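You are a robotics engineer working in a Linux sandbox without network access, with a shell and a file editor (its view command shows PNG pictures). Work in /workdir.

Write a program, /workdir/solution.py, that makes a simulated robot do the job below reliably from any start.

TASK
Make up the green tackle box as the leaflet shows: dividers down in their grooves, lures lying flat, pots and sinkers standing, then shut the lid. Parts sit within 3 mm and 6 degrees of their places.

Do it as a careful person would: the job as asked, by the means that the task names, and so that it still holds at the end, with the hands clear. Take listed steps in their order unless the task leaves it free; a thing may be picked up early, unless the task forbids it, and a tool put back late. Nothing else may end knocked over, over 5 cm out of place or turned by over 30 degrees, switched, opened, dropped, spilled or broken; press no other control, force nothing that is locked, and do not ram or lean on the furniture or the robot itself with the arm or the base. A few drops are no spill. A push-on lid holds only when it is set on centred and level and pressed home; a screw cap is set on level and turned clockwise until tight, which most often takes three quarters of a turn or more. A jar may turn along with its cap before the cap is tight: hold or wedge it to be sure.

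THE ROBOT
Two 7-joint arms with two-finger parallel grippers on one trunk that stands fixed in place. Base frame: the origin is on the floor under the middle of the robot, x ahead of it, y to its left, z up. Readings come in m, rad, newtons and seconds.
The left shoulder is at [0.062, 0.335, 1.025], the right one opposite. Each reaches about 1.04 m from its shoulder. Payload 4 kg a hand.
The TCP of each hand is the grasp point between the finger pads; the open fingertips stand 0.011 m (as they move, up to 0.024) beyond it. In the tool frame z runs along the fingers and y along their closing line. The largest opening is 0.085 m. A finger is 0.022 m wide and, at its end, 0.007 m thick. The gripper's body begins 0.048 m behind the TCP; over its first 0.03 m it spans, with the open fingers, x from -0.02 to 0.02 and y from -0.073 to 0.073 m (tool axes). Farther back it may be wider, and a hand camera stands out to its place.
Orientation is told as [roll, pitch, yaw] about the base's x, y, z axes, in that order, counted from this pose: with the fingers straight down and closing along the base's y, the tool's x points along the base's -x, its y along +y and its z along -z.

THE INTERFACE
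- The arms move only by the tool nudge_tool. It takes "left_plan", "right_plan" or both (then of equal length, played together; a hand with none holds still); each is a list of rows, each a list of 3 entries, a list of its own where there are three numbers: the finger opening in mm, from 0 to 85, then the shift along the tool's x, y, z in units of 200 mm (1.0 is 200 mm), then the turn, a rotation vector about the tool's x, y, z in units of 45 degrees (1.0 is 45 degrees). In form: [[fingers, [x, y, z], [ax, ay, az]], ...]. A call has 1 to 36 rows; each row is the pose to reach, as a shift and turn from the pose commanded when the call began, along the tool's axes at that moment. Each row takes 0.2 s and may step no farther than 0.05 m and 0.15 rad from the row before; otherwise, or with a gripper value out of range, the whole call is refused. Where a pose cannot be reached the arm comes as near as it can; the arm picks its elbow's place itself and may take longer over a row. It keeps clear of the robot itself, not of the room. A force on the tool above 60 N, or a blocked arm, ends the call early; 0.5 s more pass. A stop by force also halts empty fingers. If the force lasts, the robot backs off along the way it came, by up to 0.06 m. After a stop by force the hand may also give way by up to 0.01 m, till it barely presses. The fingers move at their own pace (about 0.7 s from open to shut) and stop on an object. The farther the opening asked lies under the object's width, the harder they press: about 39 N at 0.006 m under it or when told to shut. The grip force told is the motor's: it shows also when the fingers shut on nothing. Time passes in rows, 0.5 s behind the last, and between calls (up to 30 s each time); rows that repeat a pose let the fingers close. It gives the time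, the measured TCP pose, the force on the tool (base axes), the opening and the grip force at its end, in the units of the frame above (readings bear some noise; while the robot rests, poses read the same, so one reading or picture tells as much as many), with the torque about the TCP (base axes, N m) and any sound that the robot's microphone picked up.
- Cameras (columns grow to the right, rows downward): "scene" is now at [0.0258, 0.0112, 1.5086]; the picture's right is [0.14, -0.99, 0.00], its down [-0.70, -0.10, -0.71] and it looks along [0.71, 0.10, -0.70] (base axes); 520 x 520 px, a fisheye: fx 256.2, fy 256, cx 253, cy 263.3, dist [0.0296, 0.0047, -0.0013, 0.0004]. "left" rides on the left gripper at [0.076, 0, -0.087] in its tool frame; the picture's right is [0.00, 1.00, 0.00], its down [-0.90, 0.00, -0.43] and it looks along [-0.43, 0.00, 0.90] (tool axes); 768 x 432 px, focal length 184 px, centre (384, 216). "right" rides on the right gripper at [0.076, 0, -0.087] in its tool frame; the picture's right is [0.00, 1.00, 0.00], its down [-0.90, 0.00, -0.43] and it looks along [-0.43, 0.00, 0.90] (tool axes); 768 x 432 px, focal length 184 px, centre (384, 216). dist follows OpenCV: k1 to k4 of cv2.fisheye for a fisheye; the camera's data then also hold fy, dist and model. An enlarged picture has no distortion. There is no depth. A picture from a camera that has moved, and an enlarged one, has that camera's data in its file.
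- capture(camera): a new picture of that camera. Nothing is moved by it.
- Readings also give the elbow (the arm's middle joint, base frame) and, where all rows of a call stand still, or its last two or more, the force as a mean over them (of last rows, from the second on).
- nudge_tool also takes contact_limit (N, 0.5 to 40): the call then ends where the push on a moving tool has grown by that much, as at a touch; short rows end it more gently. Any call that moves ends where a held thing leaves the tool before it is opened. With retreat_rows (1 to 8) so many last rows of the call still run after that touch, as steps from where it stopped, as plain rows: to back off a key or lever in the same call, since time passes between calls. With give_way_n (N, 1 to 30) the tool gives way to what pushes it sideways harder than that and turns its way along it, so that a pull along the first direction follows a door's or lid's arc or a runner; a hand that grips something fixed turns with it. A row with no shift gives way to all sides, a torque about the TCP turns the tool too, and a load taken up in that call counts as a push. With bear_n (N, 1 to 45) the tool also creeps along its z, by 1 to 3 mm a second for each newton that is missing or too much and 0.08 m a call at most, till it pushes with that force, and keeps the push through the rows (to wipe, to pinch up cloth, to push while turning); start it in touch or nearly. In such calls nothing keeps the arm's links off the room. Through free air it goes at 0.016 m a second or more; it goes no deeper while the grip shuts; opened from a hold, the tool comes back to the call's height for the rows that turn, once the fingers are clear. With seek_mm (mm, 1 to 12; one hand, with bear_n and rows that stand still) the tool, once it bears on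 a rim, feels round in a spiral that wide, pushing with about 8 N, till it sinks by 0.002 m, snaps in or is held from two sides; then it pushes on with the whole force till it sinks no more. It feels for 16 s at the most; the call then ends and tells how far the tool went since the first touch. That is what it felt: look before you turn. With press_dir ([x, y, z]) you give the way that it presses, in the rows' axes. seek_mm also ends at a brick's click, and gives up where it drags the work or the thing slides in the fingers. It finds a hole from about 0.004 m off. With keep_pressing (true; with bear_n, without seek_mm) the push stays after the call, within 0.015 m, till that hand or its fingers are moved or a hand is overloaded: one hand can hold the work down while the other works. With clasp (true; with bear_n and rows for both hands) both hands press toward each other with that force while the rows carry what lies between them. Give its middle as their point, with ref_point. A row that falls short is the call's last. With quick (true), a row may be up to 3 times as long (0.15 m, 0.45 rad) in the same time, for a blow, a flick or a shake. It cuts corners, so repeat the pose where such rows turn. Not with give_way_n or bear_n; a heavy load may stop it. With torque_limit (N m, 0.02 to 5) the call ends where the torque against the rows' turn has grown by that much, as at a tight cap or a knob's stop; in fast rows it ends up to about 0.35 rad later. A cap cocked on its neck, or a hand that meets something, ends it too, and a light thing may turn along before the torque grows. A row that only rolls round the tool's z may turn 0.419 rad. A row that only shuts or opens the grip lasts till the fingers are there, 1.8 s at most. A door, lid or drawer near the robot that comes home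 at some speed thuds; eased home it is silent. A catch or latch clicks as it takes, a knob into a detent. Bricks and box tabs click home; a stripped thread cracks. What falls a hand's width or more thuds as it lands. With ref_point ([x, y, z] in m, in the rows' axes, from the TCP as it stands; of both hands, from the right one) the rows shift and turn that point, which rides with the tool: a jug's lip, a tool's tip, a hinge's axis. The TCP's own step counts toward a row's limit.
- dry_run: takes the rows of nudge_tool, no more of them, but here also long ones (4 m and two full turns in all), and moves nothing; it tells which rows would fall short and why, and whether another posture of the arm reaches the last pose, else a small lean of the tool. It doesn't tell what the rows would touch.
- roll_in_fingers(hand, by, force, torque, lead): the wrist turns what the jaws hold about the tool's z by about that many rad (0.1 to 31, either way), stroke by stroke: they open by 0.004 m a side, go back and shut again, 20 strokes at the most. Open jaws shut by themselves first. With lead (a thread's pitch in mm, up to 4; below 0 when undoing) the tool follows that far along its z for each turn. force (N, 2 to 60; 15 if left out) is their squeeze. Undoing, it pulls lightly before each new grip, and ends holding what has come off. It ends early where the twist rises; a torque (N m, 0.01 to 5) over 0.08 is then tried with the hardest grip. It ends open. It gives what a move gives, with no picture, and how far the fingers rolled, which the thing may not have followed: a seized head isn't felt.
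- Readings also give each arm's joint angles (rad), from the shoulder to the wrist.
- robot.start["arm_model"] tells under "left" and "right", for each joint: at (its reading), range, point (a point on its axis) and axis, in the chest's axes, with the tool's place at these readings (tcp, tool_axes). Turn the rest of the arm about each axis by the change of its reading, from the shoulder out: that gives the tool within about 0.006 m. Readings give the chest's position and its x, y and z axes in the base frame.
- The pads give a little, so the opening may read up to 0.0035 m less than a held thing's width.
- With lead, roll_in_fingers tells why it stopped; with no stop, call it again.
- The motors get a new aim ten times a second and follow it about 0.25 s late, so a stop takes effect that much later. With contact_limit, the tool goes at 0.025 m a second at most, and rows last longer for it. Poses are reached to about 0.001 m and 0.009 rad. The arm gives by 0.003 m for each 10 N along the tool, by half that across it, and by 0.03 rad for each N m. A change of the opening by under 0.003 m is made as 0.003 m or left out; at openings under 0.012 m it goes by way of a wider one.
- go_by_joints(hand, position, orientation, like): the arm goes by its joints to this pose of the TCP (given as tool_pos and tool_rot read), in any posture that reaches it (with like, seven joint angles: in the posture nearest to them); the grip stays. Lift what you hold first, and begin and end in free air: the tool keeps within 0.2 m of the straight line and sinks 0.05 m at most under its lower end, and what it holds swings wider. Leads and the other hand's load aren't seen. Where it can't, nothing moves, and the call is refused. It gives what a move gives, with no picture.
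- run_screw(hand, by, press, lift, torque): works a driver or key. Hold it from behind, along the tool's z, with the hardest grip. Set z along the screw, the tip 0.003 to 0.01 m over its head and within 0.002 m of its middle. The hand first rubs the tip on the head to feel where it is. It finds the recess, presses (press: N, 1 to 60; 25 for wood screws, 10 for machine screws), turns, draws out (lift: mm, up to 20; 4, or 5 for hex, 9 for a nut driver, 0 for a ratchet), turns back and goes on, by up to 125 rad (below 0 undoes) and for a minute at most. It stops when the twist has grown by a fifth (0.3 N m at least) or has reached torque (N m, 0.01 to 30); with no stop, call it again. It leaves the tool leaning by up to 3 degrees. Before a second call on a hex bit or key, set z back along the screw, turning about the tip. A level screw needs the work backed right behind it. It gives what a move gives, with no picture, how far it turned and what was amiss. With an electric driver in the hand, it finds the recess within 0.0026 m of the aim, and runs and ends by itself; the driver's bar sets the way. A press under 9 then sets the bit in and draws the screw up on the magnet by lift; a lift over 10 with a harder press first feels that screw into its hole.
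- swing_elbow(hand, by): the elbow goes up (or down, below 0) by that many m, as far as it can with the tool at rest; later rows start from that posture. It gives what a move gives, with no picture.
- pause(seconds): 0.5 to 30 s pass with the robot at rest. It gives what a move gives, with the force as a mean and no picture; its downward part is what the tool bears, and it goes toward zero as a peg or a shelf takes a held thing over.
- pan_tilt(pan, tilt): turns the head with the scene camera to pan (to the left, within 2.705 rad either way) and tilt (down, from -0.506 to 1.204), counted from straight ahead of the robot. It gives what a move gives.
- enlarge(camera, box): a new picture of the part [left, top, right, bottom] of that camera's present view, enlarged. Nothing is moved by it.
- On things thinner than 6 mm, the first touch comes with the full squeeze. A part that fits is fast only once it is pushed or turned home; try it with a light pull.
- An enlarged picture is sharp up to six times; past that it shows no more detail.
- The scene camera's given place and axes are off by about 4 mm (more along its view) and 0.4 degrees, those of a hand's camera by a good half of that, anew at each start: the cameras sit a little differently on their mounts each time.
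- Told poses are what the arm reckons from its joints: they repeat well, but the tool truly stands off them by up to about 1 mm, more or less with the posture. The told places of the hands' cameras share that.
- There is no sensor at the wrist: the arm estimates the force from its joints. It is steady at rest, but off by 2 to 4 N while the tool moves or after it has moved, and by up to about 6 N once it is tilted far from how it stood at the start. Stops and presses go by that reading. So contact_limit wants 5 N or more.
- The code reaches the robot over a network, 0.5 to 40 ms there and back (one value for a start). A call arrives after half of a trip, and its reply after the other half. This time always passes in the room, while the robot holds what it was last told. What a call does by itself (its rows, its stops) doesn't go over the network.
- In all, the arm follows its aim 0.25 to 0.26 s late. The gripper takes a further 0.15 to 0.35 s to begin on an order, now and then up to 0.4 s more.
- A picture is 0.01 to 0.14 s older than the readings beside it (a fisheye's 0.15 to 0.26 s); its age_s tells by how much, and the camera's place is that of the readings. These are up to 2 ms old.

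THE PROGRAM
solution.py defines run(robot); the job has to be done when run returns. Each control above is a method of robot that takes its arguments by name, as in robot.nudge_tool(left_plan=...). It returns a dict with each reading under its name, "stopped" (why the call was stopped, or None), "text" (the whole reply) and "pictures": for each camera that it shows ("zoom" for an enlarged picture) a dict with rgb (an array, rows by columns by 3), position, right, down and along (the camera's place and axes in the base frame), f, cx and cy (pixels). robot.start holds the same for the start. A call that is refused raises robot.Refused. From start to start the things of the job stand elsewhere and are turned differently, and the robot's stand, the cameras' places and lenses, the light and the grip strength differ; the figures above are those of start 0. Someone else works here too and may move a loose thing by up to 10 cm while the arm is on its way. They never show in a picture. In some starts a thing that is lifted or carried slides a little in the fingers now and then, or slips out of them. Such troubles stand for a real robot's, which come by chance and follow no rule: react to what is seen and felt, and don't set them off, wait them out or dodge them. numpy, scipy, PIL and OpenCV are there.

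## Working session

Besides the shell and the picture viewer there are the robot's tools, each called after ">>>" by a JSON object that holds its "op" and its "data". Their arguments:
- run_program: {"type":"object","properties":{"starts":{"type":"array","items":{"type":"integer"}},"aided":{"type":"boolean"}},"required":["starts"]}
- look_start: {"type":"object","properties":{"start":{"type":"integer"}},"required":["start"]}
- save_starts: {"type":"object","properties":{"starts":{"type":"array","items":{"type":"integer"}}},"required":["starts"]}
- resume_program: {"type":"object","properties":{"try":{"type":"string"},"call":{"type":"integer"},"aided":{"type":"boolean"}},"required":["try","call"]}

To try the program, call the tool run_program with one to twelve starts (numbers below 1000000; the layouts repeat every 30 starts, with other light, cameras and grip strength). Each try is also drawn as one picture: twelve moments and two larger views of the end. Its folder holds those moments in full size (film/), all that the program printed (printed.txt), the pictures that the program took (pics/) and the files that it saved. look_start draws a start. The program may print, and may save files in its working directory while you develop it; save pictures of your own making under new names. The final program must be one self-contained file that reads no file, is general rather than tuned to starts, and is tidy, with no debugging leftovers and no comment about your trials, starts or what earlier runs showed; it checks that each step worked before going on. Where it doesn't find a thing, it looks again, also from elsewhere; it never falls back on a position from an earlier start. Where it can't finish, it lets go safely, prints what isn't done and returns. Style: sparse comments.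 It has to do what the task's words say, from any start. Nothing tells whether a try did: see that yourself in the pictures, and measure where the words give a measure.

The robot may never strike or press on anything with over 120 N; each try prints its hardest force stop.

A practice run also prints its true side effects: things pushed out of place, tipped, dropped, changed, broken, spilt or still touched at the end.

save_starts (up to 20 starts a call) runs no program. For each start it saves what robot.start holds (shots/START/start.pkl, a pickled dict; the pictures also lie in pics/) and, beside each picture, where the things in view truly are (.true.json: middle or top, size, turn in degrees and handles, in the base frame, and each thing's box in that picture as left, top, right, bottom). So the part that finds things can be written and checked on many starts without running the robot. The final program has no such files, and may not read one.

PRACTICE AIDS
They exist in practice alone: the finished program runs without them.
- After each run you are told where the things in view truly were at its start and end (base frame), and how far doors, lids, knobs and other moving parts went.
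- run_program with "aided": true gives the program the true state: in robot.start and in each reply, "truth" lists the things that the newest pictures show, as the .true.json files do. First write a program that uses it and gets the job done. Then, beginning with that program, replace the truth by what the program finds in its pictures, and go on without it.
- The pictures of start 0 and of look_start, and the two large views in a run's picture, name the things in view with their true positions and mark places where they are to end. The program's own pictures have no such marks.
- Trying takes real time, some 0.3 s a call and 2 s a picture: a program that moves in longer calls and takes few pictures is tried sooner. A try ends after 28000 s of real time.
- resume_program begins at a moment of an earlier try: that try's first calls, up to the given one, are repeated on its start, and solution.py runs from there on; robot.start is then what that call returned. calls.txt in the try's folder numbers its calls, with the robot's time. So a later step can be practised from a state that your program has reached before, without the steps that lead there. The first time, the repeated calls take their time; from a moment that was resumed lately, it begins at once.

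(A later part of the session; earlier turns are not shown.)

>>> {"op": "run_program", "data": {"starts": [0,1,2,4,14,24], "aided": true}}

```text
start 0: the program ran to its end; ended at 965 s after 661 calls; force stops 0; side effects: none; picture: runs/027_start0/film.png
truly, at the start (base frame, m): green tackle box middle [0.657, 0.117, 0.757], turned -129.0 degrees; box divider middle [0.478, 0.464, 0.761], turned -98.0 degrees; box divider middle [0.473, 0.43, 0.761], turned -98.0 degrees; box divider middle [0.468, 0.397, 0.761], turned -98.0 degrees; box divider middle [0.463, 0.363, 0.761], turned -98.0 degrees; box divider middle [0.459, 0.329, 0.761], turned -98.0 degrees; box divider middle [0.454, 0.296, 0.761], turned -98.0 degrees; green minnow lure middle [0.586, 0.337, 0.748], turned -15.0 degrees; white popper lure middle [0.591, 0.497, 0.748], turned -43.0 degrees; orange crank lure middle [0.677, 0.458, 0.748], turned 148.0 degrees; yellow shot pot middle [0.708, -0.286, 0.753], turned -88.0 degrees; blue swivel pot middle [0.699, -0.2, 0.753], turned 10.0 degrees; red bead pot middle [0.566, -0.145, 0.753], turned -104.0 degrees; bell sinker middle [0.462, 0.075, 0.753], turned 171.0 degrees; bell sinker middle [0.455, -0.043, 0.753], turned 18.0 degrees; bell sinker middle [0.58, -0.071, 0.753], turned 3.0 degrees
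truly, at the end (base frame, m): green tackle box middle [0.658, 0.117, 0.757], turned -129.0 degrees; box divider middle [0.696, 0.117, 0.759], turned 51.0 degrees; box divider middle [0.635, 0.042, 0.759], turned 51.0 degrees; box divider middle [0.62, 0.024, 0.759], turned 51.0 degrees; box divider middle [0.696, 0.211, 0.759], turned -129.0 degrees; box divider middle [0.666, 0.173, 0.759], turned -129.0 degrees; box divider middle [0.495, 0.16, 0.755], turned -120.0 degrees; green minnow lure middle [0.586, 0.337, 0.748], turned -15.0 degrees; white popper lure middle [0.591, 0.497, 0.748], turned -43.0 degrees; orange crank lure middle [0.677, 0.458, 0.748], turned 148.0 degrees; yellow shot pot middle [0.708, -0.286, 0.753], turned -88.0 degrees; blue swivel pot middle [0.699, -0.2, 0.753], turned 10.0 degrees; red bead pot middle [0.566, -0.145, 0.753], turned -104.0 degrees; bell sinker middle [0.462, 0.075, 0.753], turned 171.0 degrees; bell sinker middle [0.455, -0.043, 0.753], turned 18.0 degrees; bell sinker middle [0.58, -0.071, 0.753], turned 3.0 degrees

start 1: the program ran to its end; ended at 2846 s after 1568 calls; force stops 1, the hardest at 60 N; side effects: none; picture: runs/027_start1/film.png
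truly, at the start (base frame, m): green tackle box middle [0.587, 0.087, 0.757], turned -86.0 degrees; box divider middle [0.401, 0.455, 0.761], turned -73.0 degrees; box divider middle [0.411, 0.422, 0.761], turned -73.0 degrees; box divider middle [0.421, 0.39, 0.761], turned -73.0 degrees; box divider middle [0.431, 0.358, 0.761], turned -73.0 degrees; box divider middle [0.442, 0.325, 0.761], turned -73.0 degrees; box divider middle [0.452, 0.293, 0.761], turned -73.0 degrees; green minnow lure middle [0.439, 0.173, 0.748], turned 144.0 degrees; white popper lure middle [0.624, 0.279, 0.748], turned 89.0 degrees; orange crank lure middle [0.605, 0.482, 0.748], turned 121.0 degrees; yellow shot pot middle [0.764, -0.03, 0.753], turned 116.0 degrees; blue swivel pot middle [0.626, -0.321, 0.753], turned 155.0 degrees; red bead pot middle [0.698, 0.079, 0.753], turned -2.0 degrees; bell sinker middle [0.445, 0.09, 0.753], turned -84.0 degrees; bell sinker middle [0.627, -0.26, 0.753], turned -31.0 degrees; bell sinker middle [0.626, -0.074, 0.753], turned -127.0 degrees
truly, at the end (base frame, m): green tackle box middle [0.583, 0.093, 0.757], turned -80.0 degrees; box divider middle [0.546, 0.135, 0.759], turned -79.0 degrees; box divider middle [0.453, 0.0, 0.755], turned -120.0 degrees; box divider middle [0.537, 0.182, 0.759], turned -80.0 degrees; box divider middle [0.629, 0.003, 0.759], turned 100.0 degrees; box divider middle [0.625, 0.027, 0.759], turned 100.0 degrees; box divider middle [0.608, 0.122, 0.759], turned 100.0 degrees; green minnow lure middle [0.473, -0.151, 0.748], turned -134.0 degrees; white popper lure middle [0.457, 0.077, 0.748], turned 135.0 degrees; orange crank lure middle [0.567, 0.104, 0.755], turned 95.0 degrees; yellow shot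 pot middle [0.612, 0.099, 0.757], turned 106.0 degrees; blue swivel pot middle [0.631, -0.16, 0.753], turned -88.0 degrees; red bead pot middle [0.541, 0.16, 0.757], turned 120.0 degrees; bell sinker middle [0.615, 0.01, 0.756], turned -42.0 degrees; bell sinker middle [0.628, -0.007, 0.757], turned -25.0 degrees; bell sinker middle [0.534, 0.197, 0.757], turned -122.0 degrees

start 2: the program ran to its end; ended at 585 s after 453 calls; force stops 0; side effects: none; picture: runs/027_start2/film.png
truly, at the start (base frame, m): green tackle box middle [0.656, 0.035, 0.757], turned 32.0 degrees; box divider middle [0.463, 0.284, 0.761], turned -88.0 degrees; box divider middle [0.464, 0.25, 0.761], turned -88.0 degrees; box divider middle [0.465, 0.216, 0.761], turned -88.0 degrees; box divider middle [0.466, 0.182, 0.761], turned -88.0 degrees; box divider middle [0.468, 0.148, 0.761], turned -88.0 degrees; box divider middle [0.469, 0.114, 0.761], turned -88.0 degrees; green minnow lure middle [0.581, 0.288, 0.748], turned -71.0 degrees; white popper lure middle [0.668, 0.398, 0.748], turned -78.0 degrees; orange crank lure middle [0.514, 0.379, 0.748], turned 11.0 degrees; yellow shot pot middle [0.729, -0.177, 0.753], turned -101.0 degrees; blue swivel pot middle [0.599, -0.144, 0.753], turned -121.0 degrees; red bead pot middle [0.738, -0.372, 0.753], turned 35.0 degrees; bell sinker middle [0.537, -0.193, 0.753], turned -71.0 degrees; bell sinker middle [0.492, -0.187, 0.753], turned -102.0 degrees; bell sinker middle [0.765, -0.326, 0.753], turned 90.0 degrees
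truly, at the end (base frame, m): green tackle box middle [0.61, 0.036, 0.757], turned 31.0 degrees; box divider middle [0.585, -0.015, 0.759], turned -149.0 degrees; box divider middle [0.544, -0.04, 0.759], turned -149.0 degrees; box divider middle [0.656, 0.098, 0.759], turned -149.0 degrees; box divider middle [0.574, 0.049, 0.759], turned -148.0 degrees; box divider middle [0.677, 0.111, 0.759], turned -149.0 degrees; box divider middle [0.646, 0.023, 0.759], turned -148.0 degrees; green minnow lure middle [0.532, 0.022, 0.752], turned -148.0 degrees; white popper lure middle [0.686, 0.048, 0.752], turned -149.0 degrees; orange crank lure middle [0.615, 0.004, 0.752], turned 31.0 degrees; yellow shot pot middle [0.596, 0.061, 0.757], turned -51.0 degrees; blue swivel pot middle [0.637, 0.086, 0.757], turned -70.0 degrees; red bead pot middle [0.564, -0.027, 0.757], turned -16.0 degrees; bell sinker middle [0.534, -0.047, 0.757], turned -56.0 degrees; bell sinker middle [0.689, 0.118, 0.757], turned -60.0 degrees; bell sinker middle [0.765, -0.326, 0.753], turned 90.0 degrees

start 4: the program ran to its end; ended at 945 s after 639 calls; force stops 0; side effects: none; picture: runs/027_start4/film.png
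truly, at the start (base frame, m): green tackle box middle [0.381, 0.009, 0.757], turned -71.0 degrees; box divider middle [0.372, 0.383, 0.761], turned -90.0 degrees; box divider middle [0.372, 0.349, 0.761], turned -90.0 degrees; box divider middle [0.372, 0.315, 0.761], turned -90.0 degrees; box divider middle [0.372, 0.281, 0.761], turned -90.0 degrees; box divider middle [0.372, 0.247, 0.761], turned -90.0 degrees; box divider middle [0.372, 0.213, 0.761], turned -90.0 degrees; green minnow lure middle [0.435, 0.231, 0.748], turned 102.0 degrees; white popper lure middle [0.295, 0.34, 0.748], turned 53.0 degrees; orange crank lure middle [0.525, 0.023, 0.748], turned 113.0 degrees; yellow shot pot middle [0.358, -0.381, 0.753], turned -92.0 degrees; blue swivel pot middle [0.542, 0.151, 0.753], turned -153.0 degrees; red bead pot middle [0.634, -0.101, 0.753], turned -64.0 degrees; bell sinker middle [0.54, -0.168, 0.753], turned 93.0 degrees; bell sinker middle [0.441, -0.379, 0.753], turned 111.0 degrees; bell sinker middle [0.473, -0.299, 0.753], turned 154.0 degrees
truly, at the end (base frame, m): green tackle box middle [0.36, -0.029, 0.757], turned -71.0 degrees; box divider middle [0.34, -0.061, 0.759], turned -71.0 degrees; box divider middle [0.3, 0.052, 0.759], turned -71.0 degrees; box divider middle [0.421, -0.109, 0.759], turned 109.0 degrees; box divider middle [0.317, 0.007, 0.759], turned -71.0 degrees; box divider middle [0.412, -0.086, 0.759], turned 109.0 degrees; box divider middle [0.38, 0.004, 0.759], turned 109.0 degrees; green minnow lure middle [0.364, 0.048, 0.752], turned -71.0 degrees; white popper lure middle [0.356, -0.106, 0.752], turned 109.0 degrees; orange crank lure middle [0.33, -0.028, 0.752], turned 110.0 degrees; yellow shot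 pot middle [0.388, -0.019, 0.757], turned -9.0 degrees; blue swivel pot middle [0.404, -0.065, 0.757], turned -35.0 degrees; red bead pot middle [0.308, 0.03, 0.757], turned -79.0 degrees; bell sinker middle [0.424, -0.12, 0.757], turned 178.0 degrees; bell sinker middle [0.298, 0.063, 0.757], turned -36.0 degrees; bell sinker middle [0.473, -0.299, 0.753], turned 154.0 degrees

start 14: the program ran to its end; ended at 5120 s after 2186 calls; force stops 0; side effects: none; picture: runs/027_start14/film.png
truly, at the start (base frame, m): green tackle box middle [0.54, 0.082, 0.757], turned -88.0 degrees; box divider middle [0.409, 0.446, 0.761], turned -100.0 degrees; box divider middle [0.403, 0.412, 0.761], turned -100.0 degrees; box divider middle [0.397, 0.379, 0.761], turned -100.0 degrees; box divider middle [0.392, 0.345, 0.761], turned -100.0 degrees; box divider middle [0.386, 0.312, 0.761], turned -100.0 degrees; box divider middle [0.38, 0.278, 0.761], turned -100.0 degrees; green minnow lure middle [0.547, 0.412, 0.748], turned -94.0 degrees; white popper lure middle [0.582, 0.277, 0.748], turned -40.0 degrees; orange crank lure middle [0.644, 0.449, 0.748], turned 114.0 degrees; yellow shot pot middle [0.681, 0.084, 0.753], turned -87.0 degrees; blue swivel pot middle [0.358, -0.085, 0.753], turned 47.0 degrees; red bead pot middle [0.429, -0.109, 0.753], turned 65.0 degrees; bell sinker middle [0.344, -0.221, 0.753], turned -138.0 degrees; bell sinker middle [0.431, 0.112, 0.753], turned 139.0 degrees; bell sinker middle [0.639, -0.117, 0.753], turned -139.0 degrees
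truly, at the end (base frame, m): green tackle box middle [0.499, 0.082, 0.757], turned -89.0 degrees; box divider middle [0.389, -0.12, 0.755], turned -150.0 degrees; box divider middle [0.53, 0.011, 0.759], turned 91.0 degrees; box divider middle [0.53, -0.013, 0.759], turned 91.0 degrees; box divider middle [0.599, -0.161, 0.755], turned -120.0 degrees; box divider middle [0.468, 0.129, 0.759], turned -88.0 degrees; box divider middle [0.469, 0.057, 0.759], turned -89.0 degrees; green minnow lure middle [0.511, 0.159, 0.752], turned 80.0 degrees; white popper lure middle [0.471, 0.009, 0.752], turned 92.0 degrees; orange crank lure middle [0.469, 0.093, 0.752], turned 93.0 degrees; yellow shot pot middle [0.581, 0.06, 0.753], turned -142.0 degrees; blue swivel pot middle [0.48, -0.16, 0.753], turned -180.0 degrees; red bead pot middle [0.389, 0.04, 0.753], turned 141.0 degrees; bell sinker middle [0.536, -0.023, 0.757], turned -88.0 degrees; bell sinker middle [0.54, 0.32, 0.753], turned -84.0 degrees; bell sinker middle [0.536, 0.001, 0.757], turned 128.0 degrees

start 24: the program ran to its end; ended at 192 s after 181 calls; force stops 0; side effects: none; picture: runs/027_start24/film.png
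truly, at the start (base frame, m): green tackle box middle [0.465, 0.064, 0.757], turned -14.0 degrees; box divider middle [0.404, 0.361, 0.761], turned -92.0 degrees; box divider middle [0.402, 0.327, 0.761], turned -92.0 degrees; box divider middle [0.401, 0.293, 0.761], turned -92.0 degrees; box divider middle [0.399, 0.259, 0.761], turned -92.0 degrees; box divider middle [0.398, 0.225, 0.761], turned -92.0 degrees; box divider middle [0.397, 0.191, 0.761], turned -92.0 degrees; green minnow lure middle [0.625, 0.379, 0.748], turned 178.0 degrees; white popper lure middle [0.453, 0.435, 0.748], turned 37.0 degrees; orange crank lure middle [0.634, 0.306, 0.748], turned 96.0 degrees; yellow shot pot middle [0.401, -0.4, 0.753], turned -173.0 degrees; blue swivel pot middle [0.456, -0.06, 0.753], turned -114.0 degrees; red bead pot middle [0.56, -0.122, 0.753], turned -127.0 degrees; bell sinker middle [0.403, -0.289, 0.753], turned -37.0 degrees; bell sinker middle [0.611, -0.212, 0.753], turned -157.0 degrees; bell sinker middle [0.691, -0.198, 0.753], turned -127.0 degrees
truly, at the end (base frame, m): green tackle box middle [0.464, 0.064, 0.757], turned -14.0 degrees; box divider middle [0.448, 0.099, 0.759], turned 166.0 degrees; box divider middle [0.541, 0.075, 0.759], turned 166.0 degrees; box divider middle [0.565, 0.069, 0.759], turned 165.0 degrees; box divider middle [0.399, 0.259, 0.761], turned -92.0 degrees; box divider middle [0.398, 0.225, 0.761], turned -92.0 degrees; box divider middle [0.397, 0.191, 0.761], turned -92.0 degrees; green minnow lure middle [0.625, 0.379, 0.748], turned 178.0 degrees; white popper lure middle [0.453, 0.435, 0.748], turned 37.0 degrees; orange crank lure middle [0.634, 0.306, 0.748], turned 96.0 degrees; yellow shot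 pot middle [0.401, -0.4, 0.753], turned -173.0 degrees; blue swivel pot middle [0.456, -0.06, 0.753], turned -114.0 degrees; red bead pot middle [0.56, -0.122, 0.753], turned -127.0 degrees; bell sinker middle [0.403, -0.289, 0.753], turned -37.0 degrees; bell sinker middle [0.611, -0.212, 0.753], turned -157.0 degrees; bell sinker middle [0.691, -0.198, 0.753], turned -127.0 degrees
```

```bash
cd /workdir; ls; ls runs | tail -20; wc -l src/*.py
```

```text
b.sh
build.py
cal1.py
cal2.pkl
cal2.py
cal3.pkl
cal3.py
dat.py
drops.pkl
env.pkl
exp
geo.py
lib0.py
lib1.py
m0.png
m1.png
meas1.py
meas2.py
meas3.py
mont.py
o1.txt
o2.txt
pics
runs
shots
solution.py
src
start0
strays0.pkl
strays1.pkl
t0.py
t1.py
t10.py
t11.py
t12.py
t13.py
t14.py
t15.py
t16.py
t17.py
t18.py
t19.py
t2.py
t20.py
t21.py
t22.py
t23.py
t24.py
t25.py
t25.sh
t26.py
t27.py
t28.py
t29.py
t3.py
t30.py
t4.py
t5.py
t6.py
t7.py
t8.py
t9.py
tab.py
v.png
v2.png
023_start2
024_start0
025_start13
025_start14
025_start2
025_start24
026_start12
026_start16
026_start20
026_start22
026_start29
026_start3
026_start5
026_start7
027_start0
027_start1
027_start14
027_start2
027_start24
027_start4
   149 src/a_base.py
    89 src/b_arm.py
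   125 src/bb_things.py
   149 src/c_see.py
   213 src/cc_find.py
   198 src/cd_stray.py
   130 src/d_rig.py
   431 src/e_plan.py
   620 src/f_job.py
  2104 total
```

```bash
cd /workdir; cat src/f_job.py
```

```text
# ---------------------------------------------------------------- looking about

class Stuck(Exception):
    """The job can't be taken any further."""


class Scout:
    """Moves the hand that is at work about the table, and keeps the world up to date."""

    def __init__(self, robot):
        self.rig, self.world = Rig(robot), World()
        self.planner = Planner(self.rig, self.world)
        self.hand, self.held, self.exit = "left", None, None
        self.doubts, self.hints, self.tries = [], [], Counter()
        self.box_in_doubt = False

    def tool(self):
        return self.rig.tool(self.hand)

    def load(self):
        return [placed(self.held.T, self.held.kind.body)] if self.held else []

    def travel(self, hand, goal):
        if hand != self.hand:
            self.park()
            self.hand = hand
        if np.abs(goal - self.rig.joints(hand)).max() > 0.01:
            for q in [goal] if self.world.box is None else self.planner.route(hand, goal, self.load()):
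                self.rig.swing(hand, q)

    def park(self):
        self.travel(self.hand, np.append(PARKED[:6], np.clip(self.rig.joints(self.hand)[6], -1.6, 1.6)))

    def scan(self, camera):
        """A map of the table by the head's camera, or by that of a hand held high over it."""
        tiles = [(np.array([x, y, TABLE]), half) for x, half in ((0.38, 64), (0.72, 56)) for y in (0.36, 0, -0.36)]
        if camera == "scene":
            return Scan([self.rig.overlook(place, half) for place, half in tiles])
        above = pose((0.42, 0.17 if camera == "left" else -0.17, 1.17), DOWN)
        self.travel(camera, self.rig.chains[camera].solve(above[None], 0.0)[0][0])
        scan = Scan([self.rig.look(camera, place + corners((-200, 200), (-210, 210), 0)) for place, _ in tiles])
        scan.cover(scan.views[0].blockers[:10], 3)
        return scan

    def survey(self):
        self.park()
        for camera in ("scene",) + HANDS:
            if self.take_stock(self.scan(camera)) and self.world.rack is not None:
                return
        if self.world.box is None:
            raise Trouble("the box is not in sight")

    def take_stock(self, scan):
        world = self.world
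        if world.front is None:
            world.front, world.wall = scan.table_edges()
        scan.free &= (scan.points[..., 0] > world.front) & (scan.points[..., 1] < world.wall - 0.01)
        world.cards = world.cards or scan.cards()
        scan.free &= scan.points[..., 0] < world.back()
        for card in world.cards:
            scan.cover(placed(card, CARD_BODY), 3)
        box, lid = scan.box(world.box)
        if box is None:
            return False
        if world.box is None:
            world.box, world.lid = box, lid
        if np.any(np.array(apart(box, world.box)) > [0.011, 2.5 * DEG]) or abs(lid - world.lid) > 15 * DEG:
            world.move_box(box)
            world.lid, self.box_in_doubt = lid, bool(world.packed)
        scan.cover(placed(box, BOX_OUTSIDE), 3)
        scan.cover(placed(lid_pose(box, lid), LID_OPAQUE), 2)
        rack = scan.rack()
        if rack is not None and (world.rack is None or np.linalg.norm((rack - world.rack)[:3, 3]) > 0.03):
            world.move_rack(None)
            world.rack = rack
            world.loose += [Thing(DIVIDER, rack @ slot) for slot in RACK_SLOTS if world.missing()[DIVIDER] == len(RACK_SLOTS)]
        if world.rack is not None:
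            scan.cover(placed(world.rack, block((-98, 98), (-28, 28), (0, 36))), 3)
        world.loose = [thing for thing in world.loose if thing.sure or world.racked(thing)]
        for thing in world.loose:
            scan.cover(placed(thing.T, thing.kind.body), 9)
        for kind in KINDS:
            world.loose += scan.things(kind, world.missing()[kind], self.doubts)
        return True

    def see(self, thing, reach, spin):
        """Measures a loose thing with the hand's camera; forgets it if it isn't there."""
        world, view = self.world, self.rig.look(self.hand, thing.around(reach + 6 * MM))
        T, thing.quality = refit(thing, [view], reach, spin, [world.screens(thing)])
        if thing.quality < (0.3 if thing.kind.form == "lure" or not thing.upright else 0.4):
            world.loose.remove(thing)
            self.doubts.append(thing)
            self.suspect(thing.place)
            raise Trouble(f"the {thing.kind.name} isn't where it was")
        for other in world.loose if not thing.sure and not world.racked(thing) else ():
            if not other.sure and not world.racked(other) and other is not thing and apart(other.T, T)[0] < 0.1:
                other.T = shifted(other.T, (T - thing.T)[:3, 3])
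        thing.T, thing.sure = T, True
        return view

    def see_roll(self, lure, reach, spin):
        """How far a lure is rolled off its flat. Where its eye doesn't show, that is far."""
        view = self.see(lure, reach, spin)
        roll = find_roll(lure, view)
        roll = -28 * DEG if roll is None else np.clip(roll, -28 * DEG, 28 * DEG)
        lure.rolled = not -11 * DEG < roll < 7 * DEG
        return roll

    def see_box(self, reach, views=None):
        world = self.world
        views = views or [self.rig.look(self.hand, apply(world.box, corners((-130, 130), (-68, 68), RIM)))]
        T, quality = fit(world.box, [(view, BOX_SHAPE) for view in views],
                         shifts(reach, X, Y) + shifts(2 * MM, Z) + turns(6 * reach, Z),
                         [placed(self.tool(), blocks) for blocks in self.load()])
        if quality < 0.35 or abs(T[2, 3] - TABLE) > 5 * MM:
            raise Trouble("the box isn't where it was")
        world.move_box(T)

    def see_rack(self):
        world = self.world
        view = self.rig.look(self.hand, apply(world.rack, corners((-120, 120), (-45, 45), 16)))
        dividers = [(apply(inverse(world.rack) @ thing.T, cloud), cue)
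                    for thing in filter(world.racked, world.loose) for cloud, cue in DIVIDER.shape[:1]]
        T, quality = fit(world.rack, [(view, RACK_SHAPE + dividers)], shifts(18 * MM, X, Y) + turns(5 * DEG, Z))
        world.move_rack(T if quality > 0.3 else None)
        if world.rack is None:
            raise Trouble("the rack isn't where it was")

    def see_lid(self, angles):
        world = self.world
        view = self.rig.look(self.hand, np.vstack([apply(lid_pose(world.box, angle), corners((-130, 130), (-135, 0), 0))
                                                   for angle in angles]))
        angle, quality = find_lid(world.box, [view], angles)
        if quality > 0.25:
            world.lid = angle

    def suspect(self, place):
        """Notes a place where something may have come to lie."""
        self.hints.append(np.append(place[:2], TABLE + 0.01))
        self.box_in_doubt |= self.world.off_box(place) < 0.08

    def look_round(self, place, region):
        """Pictures of a region from four sides."""
        hand, postures = self.planner.lookout(place, 0.1)
        views = []
        for q in postures[::-1] if hand and self.rig.joints(hand)[6] > 0 else postures:
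            self.travel(hand, q)
            if self.rig.asked[hand] < 85:
                self.rig.grip(hand, 85)
            views.append(self.rig.look(hand, region))
        return views

    def pick_out(self, views, place):
        """Adds what is missing, as far as the pictures show it; what isn't in a seat gets a closer look."""
        world = self.world

        def credible(thing):
            return sum(other.kind is thing.kind and np.linalg.norm(other.place - thing.place) < 4 * MM for other in self.doubts) < 3

        while found := [thing for kind in world.missing()
                        for thing in list(filter(credible, locate(kind, views, place, 0.17, world)))[:1]]:
            thing = max(found, key=lambda thing: thing.quality)
            if thing.quality < 0.7 or not thing.upright and thing.kind is not DIVIDER:
                close = self.look_round(thing.place, thing.around(0.02))
                close += [self.rig.look(self.hand, thing.around(0.13))] * bool(close)
                again = locate(thing.kind, close, thing.place, 0.024, world) if close else [thing]
                if not again:
                    self.doubts += [thing] * 3
                    continue
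                thing = again[0]
            world.loose.append(thing)

    def search(self, place):
        views = self.look_round(place, place + corners((-120, 120), (-120, 120), 0))
        if views:
            self.pick_out(views, place)
        for thing in self.world.strays():
            self.book(thing)

    def inspect(self):
        """Checks every part in the box, and finds what has strayed into it."""
        world = self.world
        middle = apply(world.box, 0.02 * Z)
        views = self.look_round(middle, apply(world.box, corners((-150, 150), (-90, 90), (0, RIM))))
        if not views:
            raise Stuck("the box is out of reach")
        self.see_box(14 * MM, views)
        world.loose = [thing for thing in world.loose if thing not in world.strays()]
        for slot in list(world.packed):
            part = world.unpack(slot)
            screens = [world.screens(part)]
            T, part.quality = refit(part, views, 5 * MM, 6 * DEG, screens, 4 * MM * (part.kind is DIVIDER))
            if part.quality > (0.4 if part.kind.form == "lure" else 0.58):
                part.T = T
            elif share_in_view(part, views, screens) > 0.3:
                world.loose.remove(part)
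                self.hints.append(part.place)
        self.pick_out(views, middle)
        for thing in world.strays():
            self.book(thing)
        self.box_in_doubt = False

    def book(self, thing):
        """Counts a thing as packed if it sits in a seat; after several tries a near miss has to do."""
        slot = self.world.seated(thing, 2.3 * MM, 4.5 * DEG)
        near = self.world.seated(thing, 6 * MM, 8 * DEG)
        slot = near if self.tries["pack", near] >= 5 else slot
        if slot is not None and not thing.rolled:
            self.world.loose.remove(thing)
            self.world.packed[slot] = inverse(self.world.box) @ thing.T


# ---------------------------------------------------------------- handling things

class Handler(Scout):
    """Takes things and puts them down, rolls lures flat, draws the box and shuts it."""

    def __init__(self, robot):
        super().__init__(robot)
        self.hold, self.grasp, self.drawn = None, None, np.zeros(3)

    def enter(self, stance):
        self.travel(stance.hand, stance.q)
        self.exit = self.tool()[:3, 3], unit(stance.lift)

    def leave(self):
        if self.exit:
            (place, way), self.exit = self.exit, None
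            left = (place - self.tool()[:3, 3]) @ way
            for length, stride in ((min(left, 0.025), 0.008), (left - 0.025, 0.02)):
                if length > MM:
                    self.rig.nudge(self.hand, length * way, stride)

    def pinch(self, T, stance):
        """Goes in from close by and shuts the fingers on what is at T."""
        rig, hand, hold = self.rig, self.hand, stance.hold
        rig.settle(hand, shifted(T @ hold.tool, 0.3 * stance.lift), 0.6 * MM)
        rig.approach(hand, T @ hold.tool, 0.008)
        rig.settle(hand, T @ hold.tool, 0.5 * MM)
        if not max(hold.width - 4.2, 1.2) < rig.grip(hand, max(0, hold.width - 5.5)) < hold.width + 4:
            rig.grip(hand, stance.opening)
            raise Trouble("the fingers didn't get the hold they were after")

    def take(self, thing, stance):
        """Lifts a thing, unless the close look calls for another plan."""
        thing.T = stance.T
        self.enter(stance)
        self.rig.grip(self.hand, stance.opening)
        if self.world.racked(thing):
            self.see_rack()
        self.see(thing, (8 if thing.sure or self.world.racked(thing) else 22) * MM, 15 * DEG)
        if not self.planner.fits(thing, stance):
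            return self.count("look", thing.kind, 12)
        self.rig.approach(self.hand, shifted(thing.T @ stance.hold.tool, 0.35 * stance.lift))
        self.see(thing, 3 * MM, 3 * DEG)
        thing.sure = False
        self.pinch(thing.T, stance)
        self.world.loose.remove(thing)
        self.held, self.hold = Thing(thing.kind, inverse(self.tool()) @ thing.T), stance.hold
        self.grasp = self.rig.width(self.hand)
        self.leave()

    def count(self, what, which, most):
        self.tries[what, which] += 1
        if self.tries[what, which] > most:
            raise Stuck(f"too many tries to {what}")

    def holding(self):
        return self.held is not None and self.rig.width(self.hand) > self.rig.asked[self.hand] + 1.2

    def put(self, stance):
        rig, world, hand, held = self.rig, self.world, self.hand, self.held
        boxed, local = world.off_box(stance.T[:3, 3]) < 0, inverse(world.box) @ stance.T
        drop = SINKER_DROP * (boxed and held.kind is SINKER)

        def goal(above):
            return shifted(world.box @ local if boxed else stance.T, above * Z) @ inverse(held.T)

        self.enter(stance)
        if boxed:
            self.see_box(14 * MM)
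            rig.approach(hand, goal(0.037 - drop))
            self.see_box(2 * MM)
            if abs(rig.width(hand) - self.grasp) > 0.9:
                raise Trouble(f"the {held.kind.name} has shifted in the fingers")
        rig.settle(hand, goal(0.035 - drop if boxed else 0.016))
        touched = rig.slide(hand, goal(-0.5 * MM if boxed else -3 * MM), 0.008, touch=7)
        short = self.tool()[2, 3] - goal(0)[2, 3]
        if touched and boxed and short > (5 if held.kind is SINKER else 20) * MM:
            self.box_in_doubt = True
            raise Trouble(f"something is in the {held.kind.name}'s way")
        self.box_in_doubt |= boxed and short > 2 * MM
        if not self.holding():
            raise Trouble(f"the {held.kind.name} has slipped")
        thing = Thing(held.kind, goal(-drop) @ held.T, sure=True)
        if thing.T[2, 2] < -0.99:
            thing.T = thing.T @ held.kind.flip
        self.held = None
        world.loose.append(thing)
        rig.grip(hand, stance.opening)
        self.leave()
        if boxed:
            self.see_box(3 * MM)
        (self.see_roll if thing.kind.form == "lure" else self.see)(thing, (6 if boxed else 12) * MM, 12 * DEG)
        self.box_in_doubt |= boxed and thing.kind.round and thing.quality < 0.6
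        self.book(thing)

    def carry(self, move):
        self.take(move.thing, move.pick)
        if self.held:
            self.put(move.put)

    def set_down(self):
        """Puts the held thing on the table, where it can be taken anew."""
        here, fixed = Thing(self.held.kind, self.tool() @ self.held.T), self.world.obstacles()
        for targets in self.planner.rests(here):
            stance = self.planner.puts(here.kind, self.hold, targets, fixed).get(self.hand)
            if stance:
                return self.put(stance)
        raise Stuck(f"no room to put the {here.kind.name} down")

    def flatten(self, lure):
        """Rolls a lure onto its flat under the shut fingertips, if need be; tells whether it was."""
        rig, height = self.rig, lure.kind.height
        stance = self.planner.touch(lure.T, fingertips((10, 0, height / MM), (180, 150, 210)), 0, lure)
        if stance is None:
            lure.rolled = False
            return False
        hand = stance.hand

        def tips(above):
            return shifted(lure.T @ stance.hold.tool, above * Z)

        self.enter(stance)
        rig.grip(hand, 0)
        self.see(lure, 14 * MM, 15 * DEG)
        for stroke in range(7):
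            rig.approach(hand, tips(14 * MM))
            roll = self.see_roll(lure, 5 * MM, 4 * DEG)
            if not lure.rolled or stroke == 6:
                break
            rig.settle(hand, tips(8 * MM), 0.6 * MM)
            rig.slide(hand, tips(-5 * MM), 0.003, touch=5)
            rig.nudge(hand, -0.8 * MM * Z)
            gone = 0
            for _ in range(3):
                way = np.clip(gone + (roll + DEG) * height, -9 * MM, 9 * MM) - gone
                rig.nudge(hand, way * lure.T[:3, 1], 2 * MM)
                lure.T, gone = shifted(lure.T, way / 2 * lure.T[:3, 1]), gone + way
                roll = self.see_roll(lure, 5 * MM, 4 * DEG)
                if abs(roll + DEG) < 1.2 * DEG or abs(gone) > 8.9 * MM:
                    break
            rig.nudge(hand, 4 * MM * Z, MM)
        lure.rolled = False
        self.leave()
        return stroke > 0

    def coax(self, thing, stance, way):
        """Draws a thing along under the shut fingertips, then finds it again."""
        rig, hand, before = self.rig, stance.hand, thing.place
        self.enter(stance)
        rig.grip(hand, 0)
        self.see_box(14 * MM)
        self.see(thing, 5 * MM, 8 * DEG)
        tips = shifted(stance.T @ stance.hold.tool, thing.place - before)
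        self.world.loose.remove(thing)
        self.suspect(thing.place + way / 2)
        rig.settle(hand, shifted(tips, 0.025 * Z), 0.6 * MM)
        if rig.slide(hand, shifted(tips, -8 * MM * Z), 4 * MM, touch=5):
            rig.nudge(hand, way, 3 * MM, touch=12)
        rig.nudge(hand, 5 * MM * Z, 2 * MM)
        self.leave()

    def draw_box(self, by):
        stance = self.planner.touch(self.world.box, wall_holds(), 8)
        if stance is None:
            raise Stuck("the box is out of reach")
        self.enter(stance)
        self.rig.grip(self.hand, stance.opening)
        self.see_box(14 * MM)
        self.rig.approach(self.hand, shifted(self.world.box @ stance.hold.tool, 0.35 * stance.lift))
        self.see_box(2 * MM)
        self.pinch(self.world.box, stance)
        try:
            self.rig.approach(self.hand, shifted(self.tool(), by), 4 * MM)
        finally:
            self.rig.grip(self.hand, stance.opening)
        self.world.move_box(shifted(self.world.box, by))
        self.drawn = self.drawn + by
        self.leave()
        self.see_box(14 * MM)

    def lower_lid(self, hand, q, style):
        rig, world = self.rig, self.world
        self.travel(hand, q)
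        rig.grip(hand, LID_OPENING)
        self.see_box(14 * MM)
        self.see_lid([world.lid])
        path = lid_path(world.box, world.lid, *style)
        self.exit = self.tool()[:3, 3], Z
        rig.approach(hand, shifted(path[0], 0.03 * Z))
        rig.approach(hand, path[0], 0.008)
        rig.follow(hand, path[1:])
        rig.nudge(hand, -0.012 * world.box[:3, 1], 2 * MM)
        self.exit = self.tool()[:3, 3] + 0.08 * Z, Z
        self.leave()
        self.see_lid([3 * DEG, world.lid])

    def latch(self):
        """Presses the lid's edge down until it stays there; tells whether it does."""
        stance = self.planner.touch(self.world.box, fingertips((0, -55, 54), range(0, 360, 90)), 0)
        if stance is None:
            raise Stuck("the lid's catch is out of reach")
        self.enter(stance)
        self.rig.grip(self.hand, 0)

        def press(force):
            T = self.world.box @ stance.hold.tool
            self.rig.approach(self.hand, shifted(T, -6 * MM * Z))
            if not self.rig.slide(self.hand, shifted(T, -0.04 * Z), 4 * MM, touch=force):
                raise Trouble("the lid isn't where it was")
            return 54 + (self.tool() - T)[2, 3] / MM

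        for force in (14, 22, 31, 40):
            press(force)
            if "click" in self.rig.now["text"] or press(5) < 38.5:
                break
        shut = press(5) < 39
        self.leave()
        return shut


# ---------------------------------------------------------------- the job

class Job(Handler):
    """Chooses each next step from what is known of the table."""

    def __init__(self, robot):
        super().__init__(robot)
        self.order = list(range(len(LEAFLET)))
        self.places, self.checked, self.shut = [], False, False

    def run(self):
        for self.hand in HANDS:
            self.park()
            self.rig.calibrate(self.hand)
        upset = True
        while not self.shut:
            try:
                if upset:
                    self.regroup()
                upset = False
                self.step()
            except Trouble as trouble:
                print(f"Looking again: {trouble}")
                self.count("get on", None, 40)
                upset = True

    def regroup(self):
        if self.held:
            self.rig.grip(self.hand, self.rig.asked[self.hand])
            if not self.holding():
                self.held = None
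                self.suspect(self.tool()[:3, 3])
        self.checked = False
        self.leave()
        self.survey()

    def step(self):
        world = self.world
        rolled = [thing for thing in world.loose if thing.rolled]
        if not world.missing():
            self.hints, self.places = [], []
        if self.held:
            self.set_down()
        elif world.lid < 20 * DEG:
            self.finish()
        elif self.box_in_doubt:
            self.inspect()
        elif rolled:
            self.count("flatten", rolled[0].kind, 10)
            self.flatten(rolled[0])
            self.book(rolled[0])
        elif world.strays() and not self.hints:
            self.clear(max(world.strays(), key=lambda thing: thing.place[2]))
        elif world.missing():
            self.hunt()
        elif world.due():
            self.pack()
        elif np.linalg.norm(self.drawn) > 0.046:
            self.draw_box(-self.drawn)
        elif not self.checked:
            self.check()
        else:
            self.count("shut the lid", None, 5)
            way = self.planner.lid_way()
            self.lower_lid(*way) if way else self.make_room(self.planner.lid_way, -X)

    def open_slots(self):
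        """The slots that may be filled now."""
        stage = next((stage for stage in STAGES if set(stage) - set(self.world.packed)), ())
        return [slot for slot in self.order if slot in stage and slot not in self.world.packed]

    def fill(self, move, slot):
        self.count("pack", slot, 10)
        self.checked = False
        self.carry(move)

    def pack(self):
        world, planner = self.world, self.planner
        for slot in self.open_slots():
            things = [thing for thing in world.loose if thing.kind is LEAFLET[slot][0]]
            if planner.reaches(slot):
                move = cheapest(planner.pack(thing, slot) for thing in things)
                if move:
                    return self.fill(move, slot)
                move = next(filter(None, map(planner.relay, things)), None) if self.tries["relay", slot] < 6 else None
                if move:
                    self.count("relay", slot, 6)
                    return self.carry(move)
            self.order.append(self.order.pop(self.order.index(slot)))
        if planner.reaches(slot):
            thing = things[0]
            self.make_room(lambda: planner.pack(thing, slot) or planner.relay(thing), unit(world.box[:3, 3] - thing.place))
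        else:
            self.make_room(lambda: planner.reaches(slot), -X)

    def make_room(self, helps, toward):
        """Draws the box to a place where the next step can be done."""
        self.count("make room", None, 5)
        world, box = self.world, self.world.box
        for T in list(self.planner.box_places(toward)):
            world.move_box(T)
            better = helps()
            world.move_box(box)
            if better:
                return self.draw_box((T - box)[:3, 3])
        raise Stuck("the next step is out of reach")

    def clear(self, stray):
        """Moves a stray to its seat or out of the box; what keeps the fingers from it comes out first."""
        world, planner = self.world, self.planner
        slots = [slot for slot in self.open_slots() if LEAFLET[slot][0] is stray.kind]
        slot = min(slots, key=lambda slot: apart(world.seat(slot), stray.T)[0], default=None)
        move = slot is not None and planner.pack(stray, slot)
        if move:
            return self.fill(move, slot)
        self.count("clear the box", None, 40)
        self.checked, self.box_in_doubt = False, True
        move = next(filter(None, map(planner.relay, [stray] + [thing for thing in world.strays() if thing is not stray])), None)
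        if move:
            return self.carry(move)
        by = world.to_open(stray)
        stroke = np.linalg.norm(by) > 2 * MM and self.tries["coax", stray.kind] % 6 < 5 and planner.stroke(stray, by)
        self.tries["coax", stray.kind] += 1
        if stroke:
            return self.coax(stray, *stroke)
        row = np.sign(apply(inverse(world.box), stray.place)[1])
        for slot in sorted(world.packed, key=lambda slot: np.linalg.norm(world.part(slot).place - stray.place) + (LEAFLET[slot][1] != row)):
            part = world.unpack(slot)
            move = planner.relay(part) if np.linalg.norm(part.place - stray.place) < 0.08 else None
            if move:
                return self.carry(move)
            self.book(part)
        if not self.tries["coax", stray.kind] % 6 == 0:
            raise Stuck(f"the {stray.kind.name} can't be got out of the box")

    def hunt(self):
        """Looks for what is missing: where it was lost, in and behind the box, in the rack, then all over."""
        world = self.world
        if self.hints:
            self.places.insert(0, self.hints.pop())
        if not self.places:
            self.count("find everything", None, 3)
            self.box_in_doubt = True
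            self.places = [*([world.rack[:3, 3]] if world.rack is not None and world.missing()[DIVIDER] else []),
                           *apply(world.box, corners((-70, 70), 170, 10)),
                           *grid(np.arange(world.front + 0.09, 0.8, 0.19), np.arange(world.wall - 0.1, -0.65, -0.2), [TABLE + 0.01])]
        else:
            self.search(self.places.pop(0))

    def check(self):
        """The last look into the box, with a close one at each lure."""
        self.count("check", None, 12)
        self.inspect()
        self.checked = not self.world.due()
        for slot in [slot for slot in self.world.packed if LEAFLET[slot][0].form == "lure"] * self.checked:
            lure = self.world.unpack(slot)
            if self.flatten(lure) and self.tries["check", None] < 5:
                self.checked = False
            self.see_box(3 * MM)
            self.book(lure)

    def finish(self):
        if self.world.due():
            raise Stuck("the lid has fallen shut")
        self.count("latch the lid", None, 3)
        self.shut = self.latch()

    def withdraw(self):
        """Lets go of whatever is held, low over the table, and takes the hands away."""
        for action in (self.leave, lambda: self.held and self.set_down(), self.leave, self.park):
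            try:
                action()
            except (Trouble, Stuck) as trouble:
                print(f"While withdrawing: {trouble}")


def run(robot):
    job = Job(robot)
    try:
        job.run()
    except (Stuck, Trouble) as reason:
        left = [LEAFLET[slot][0].name for slot in job.world.due()] + ["shutting the lid"]
        print(f"Stopped: {reason}. Not done: {', '.join(left)}.")
    job.withdraw()
    if job.shut:
        print("The tackle box is made up and shut.")
```

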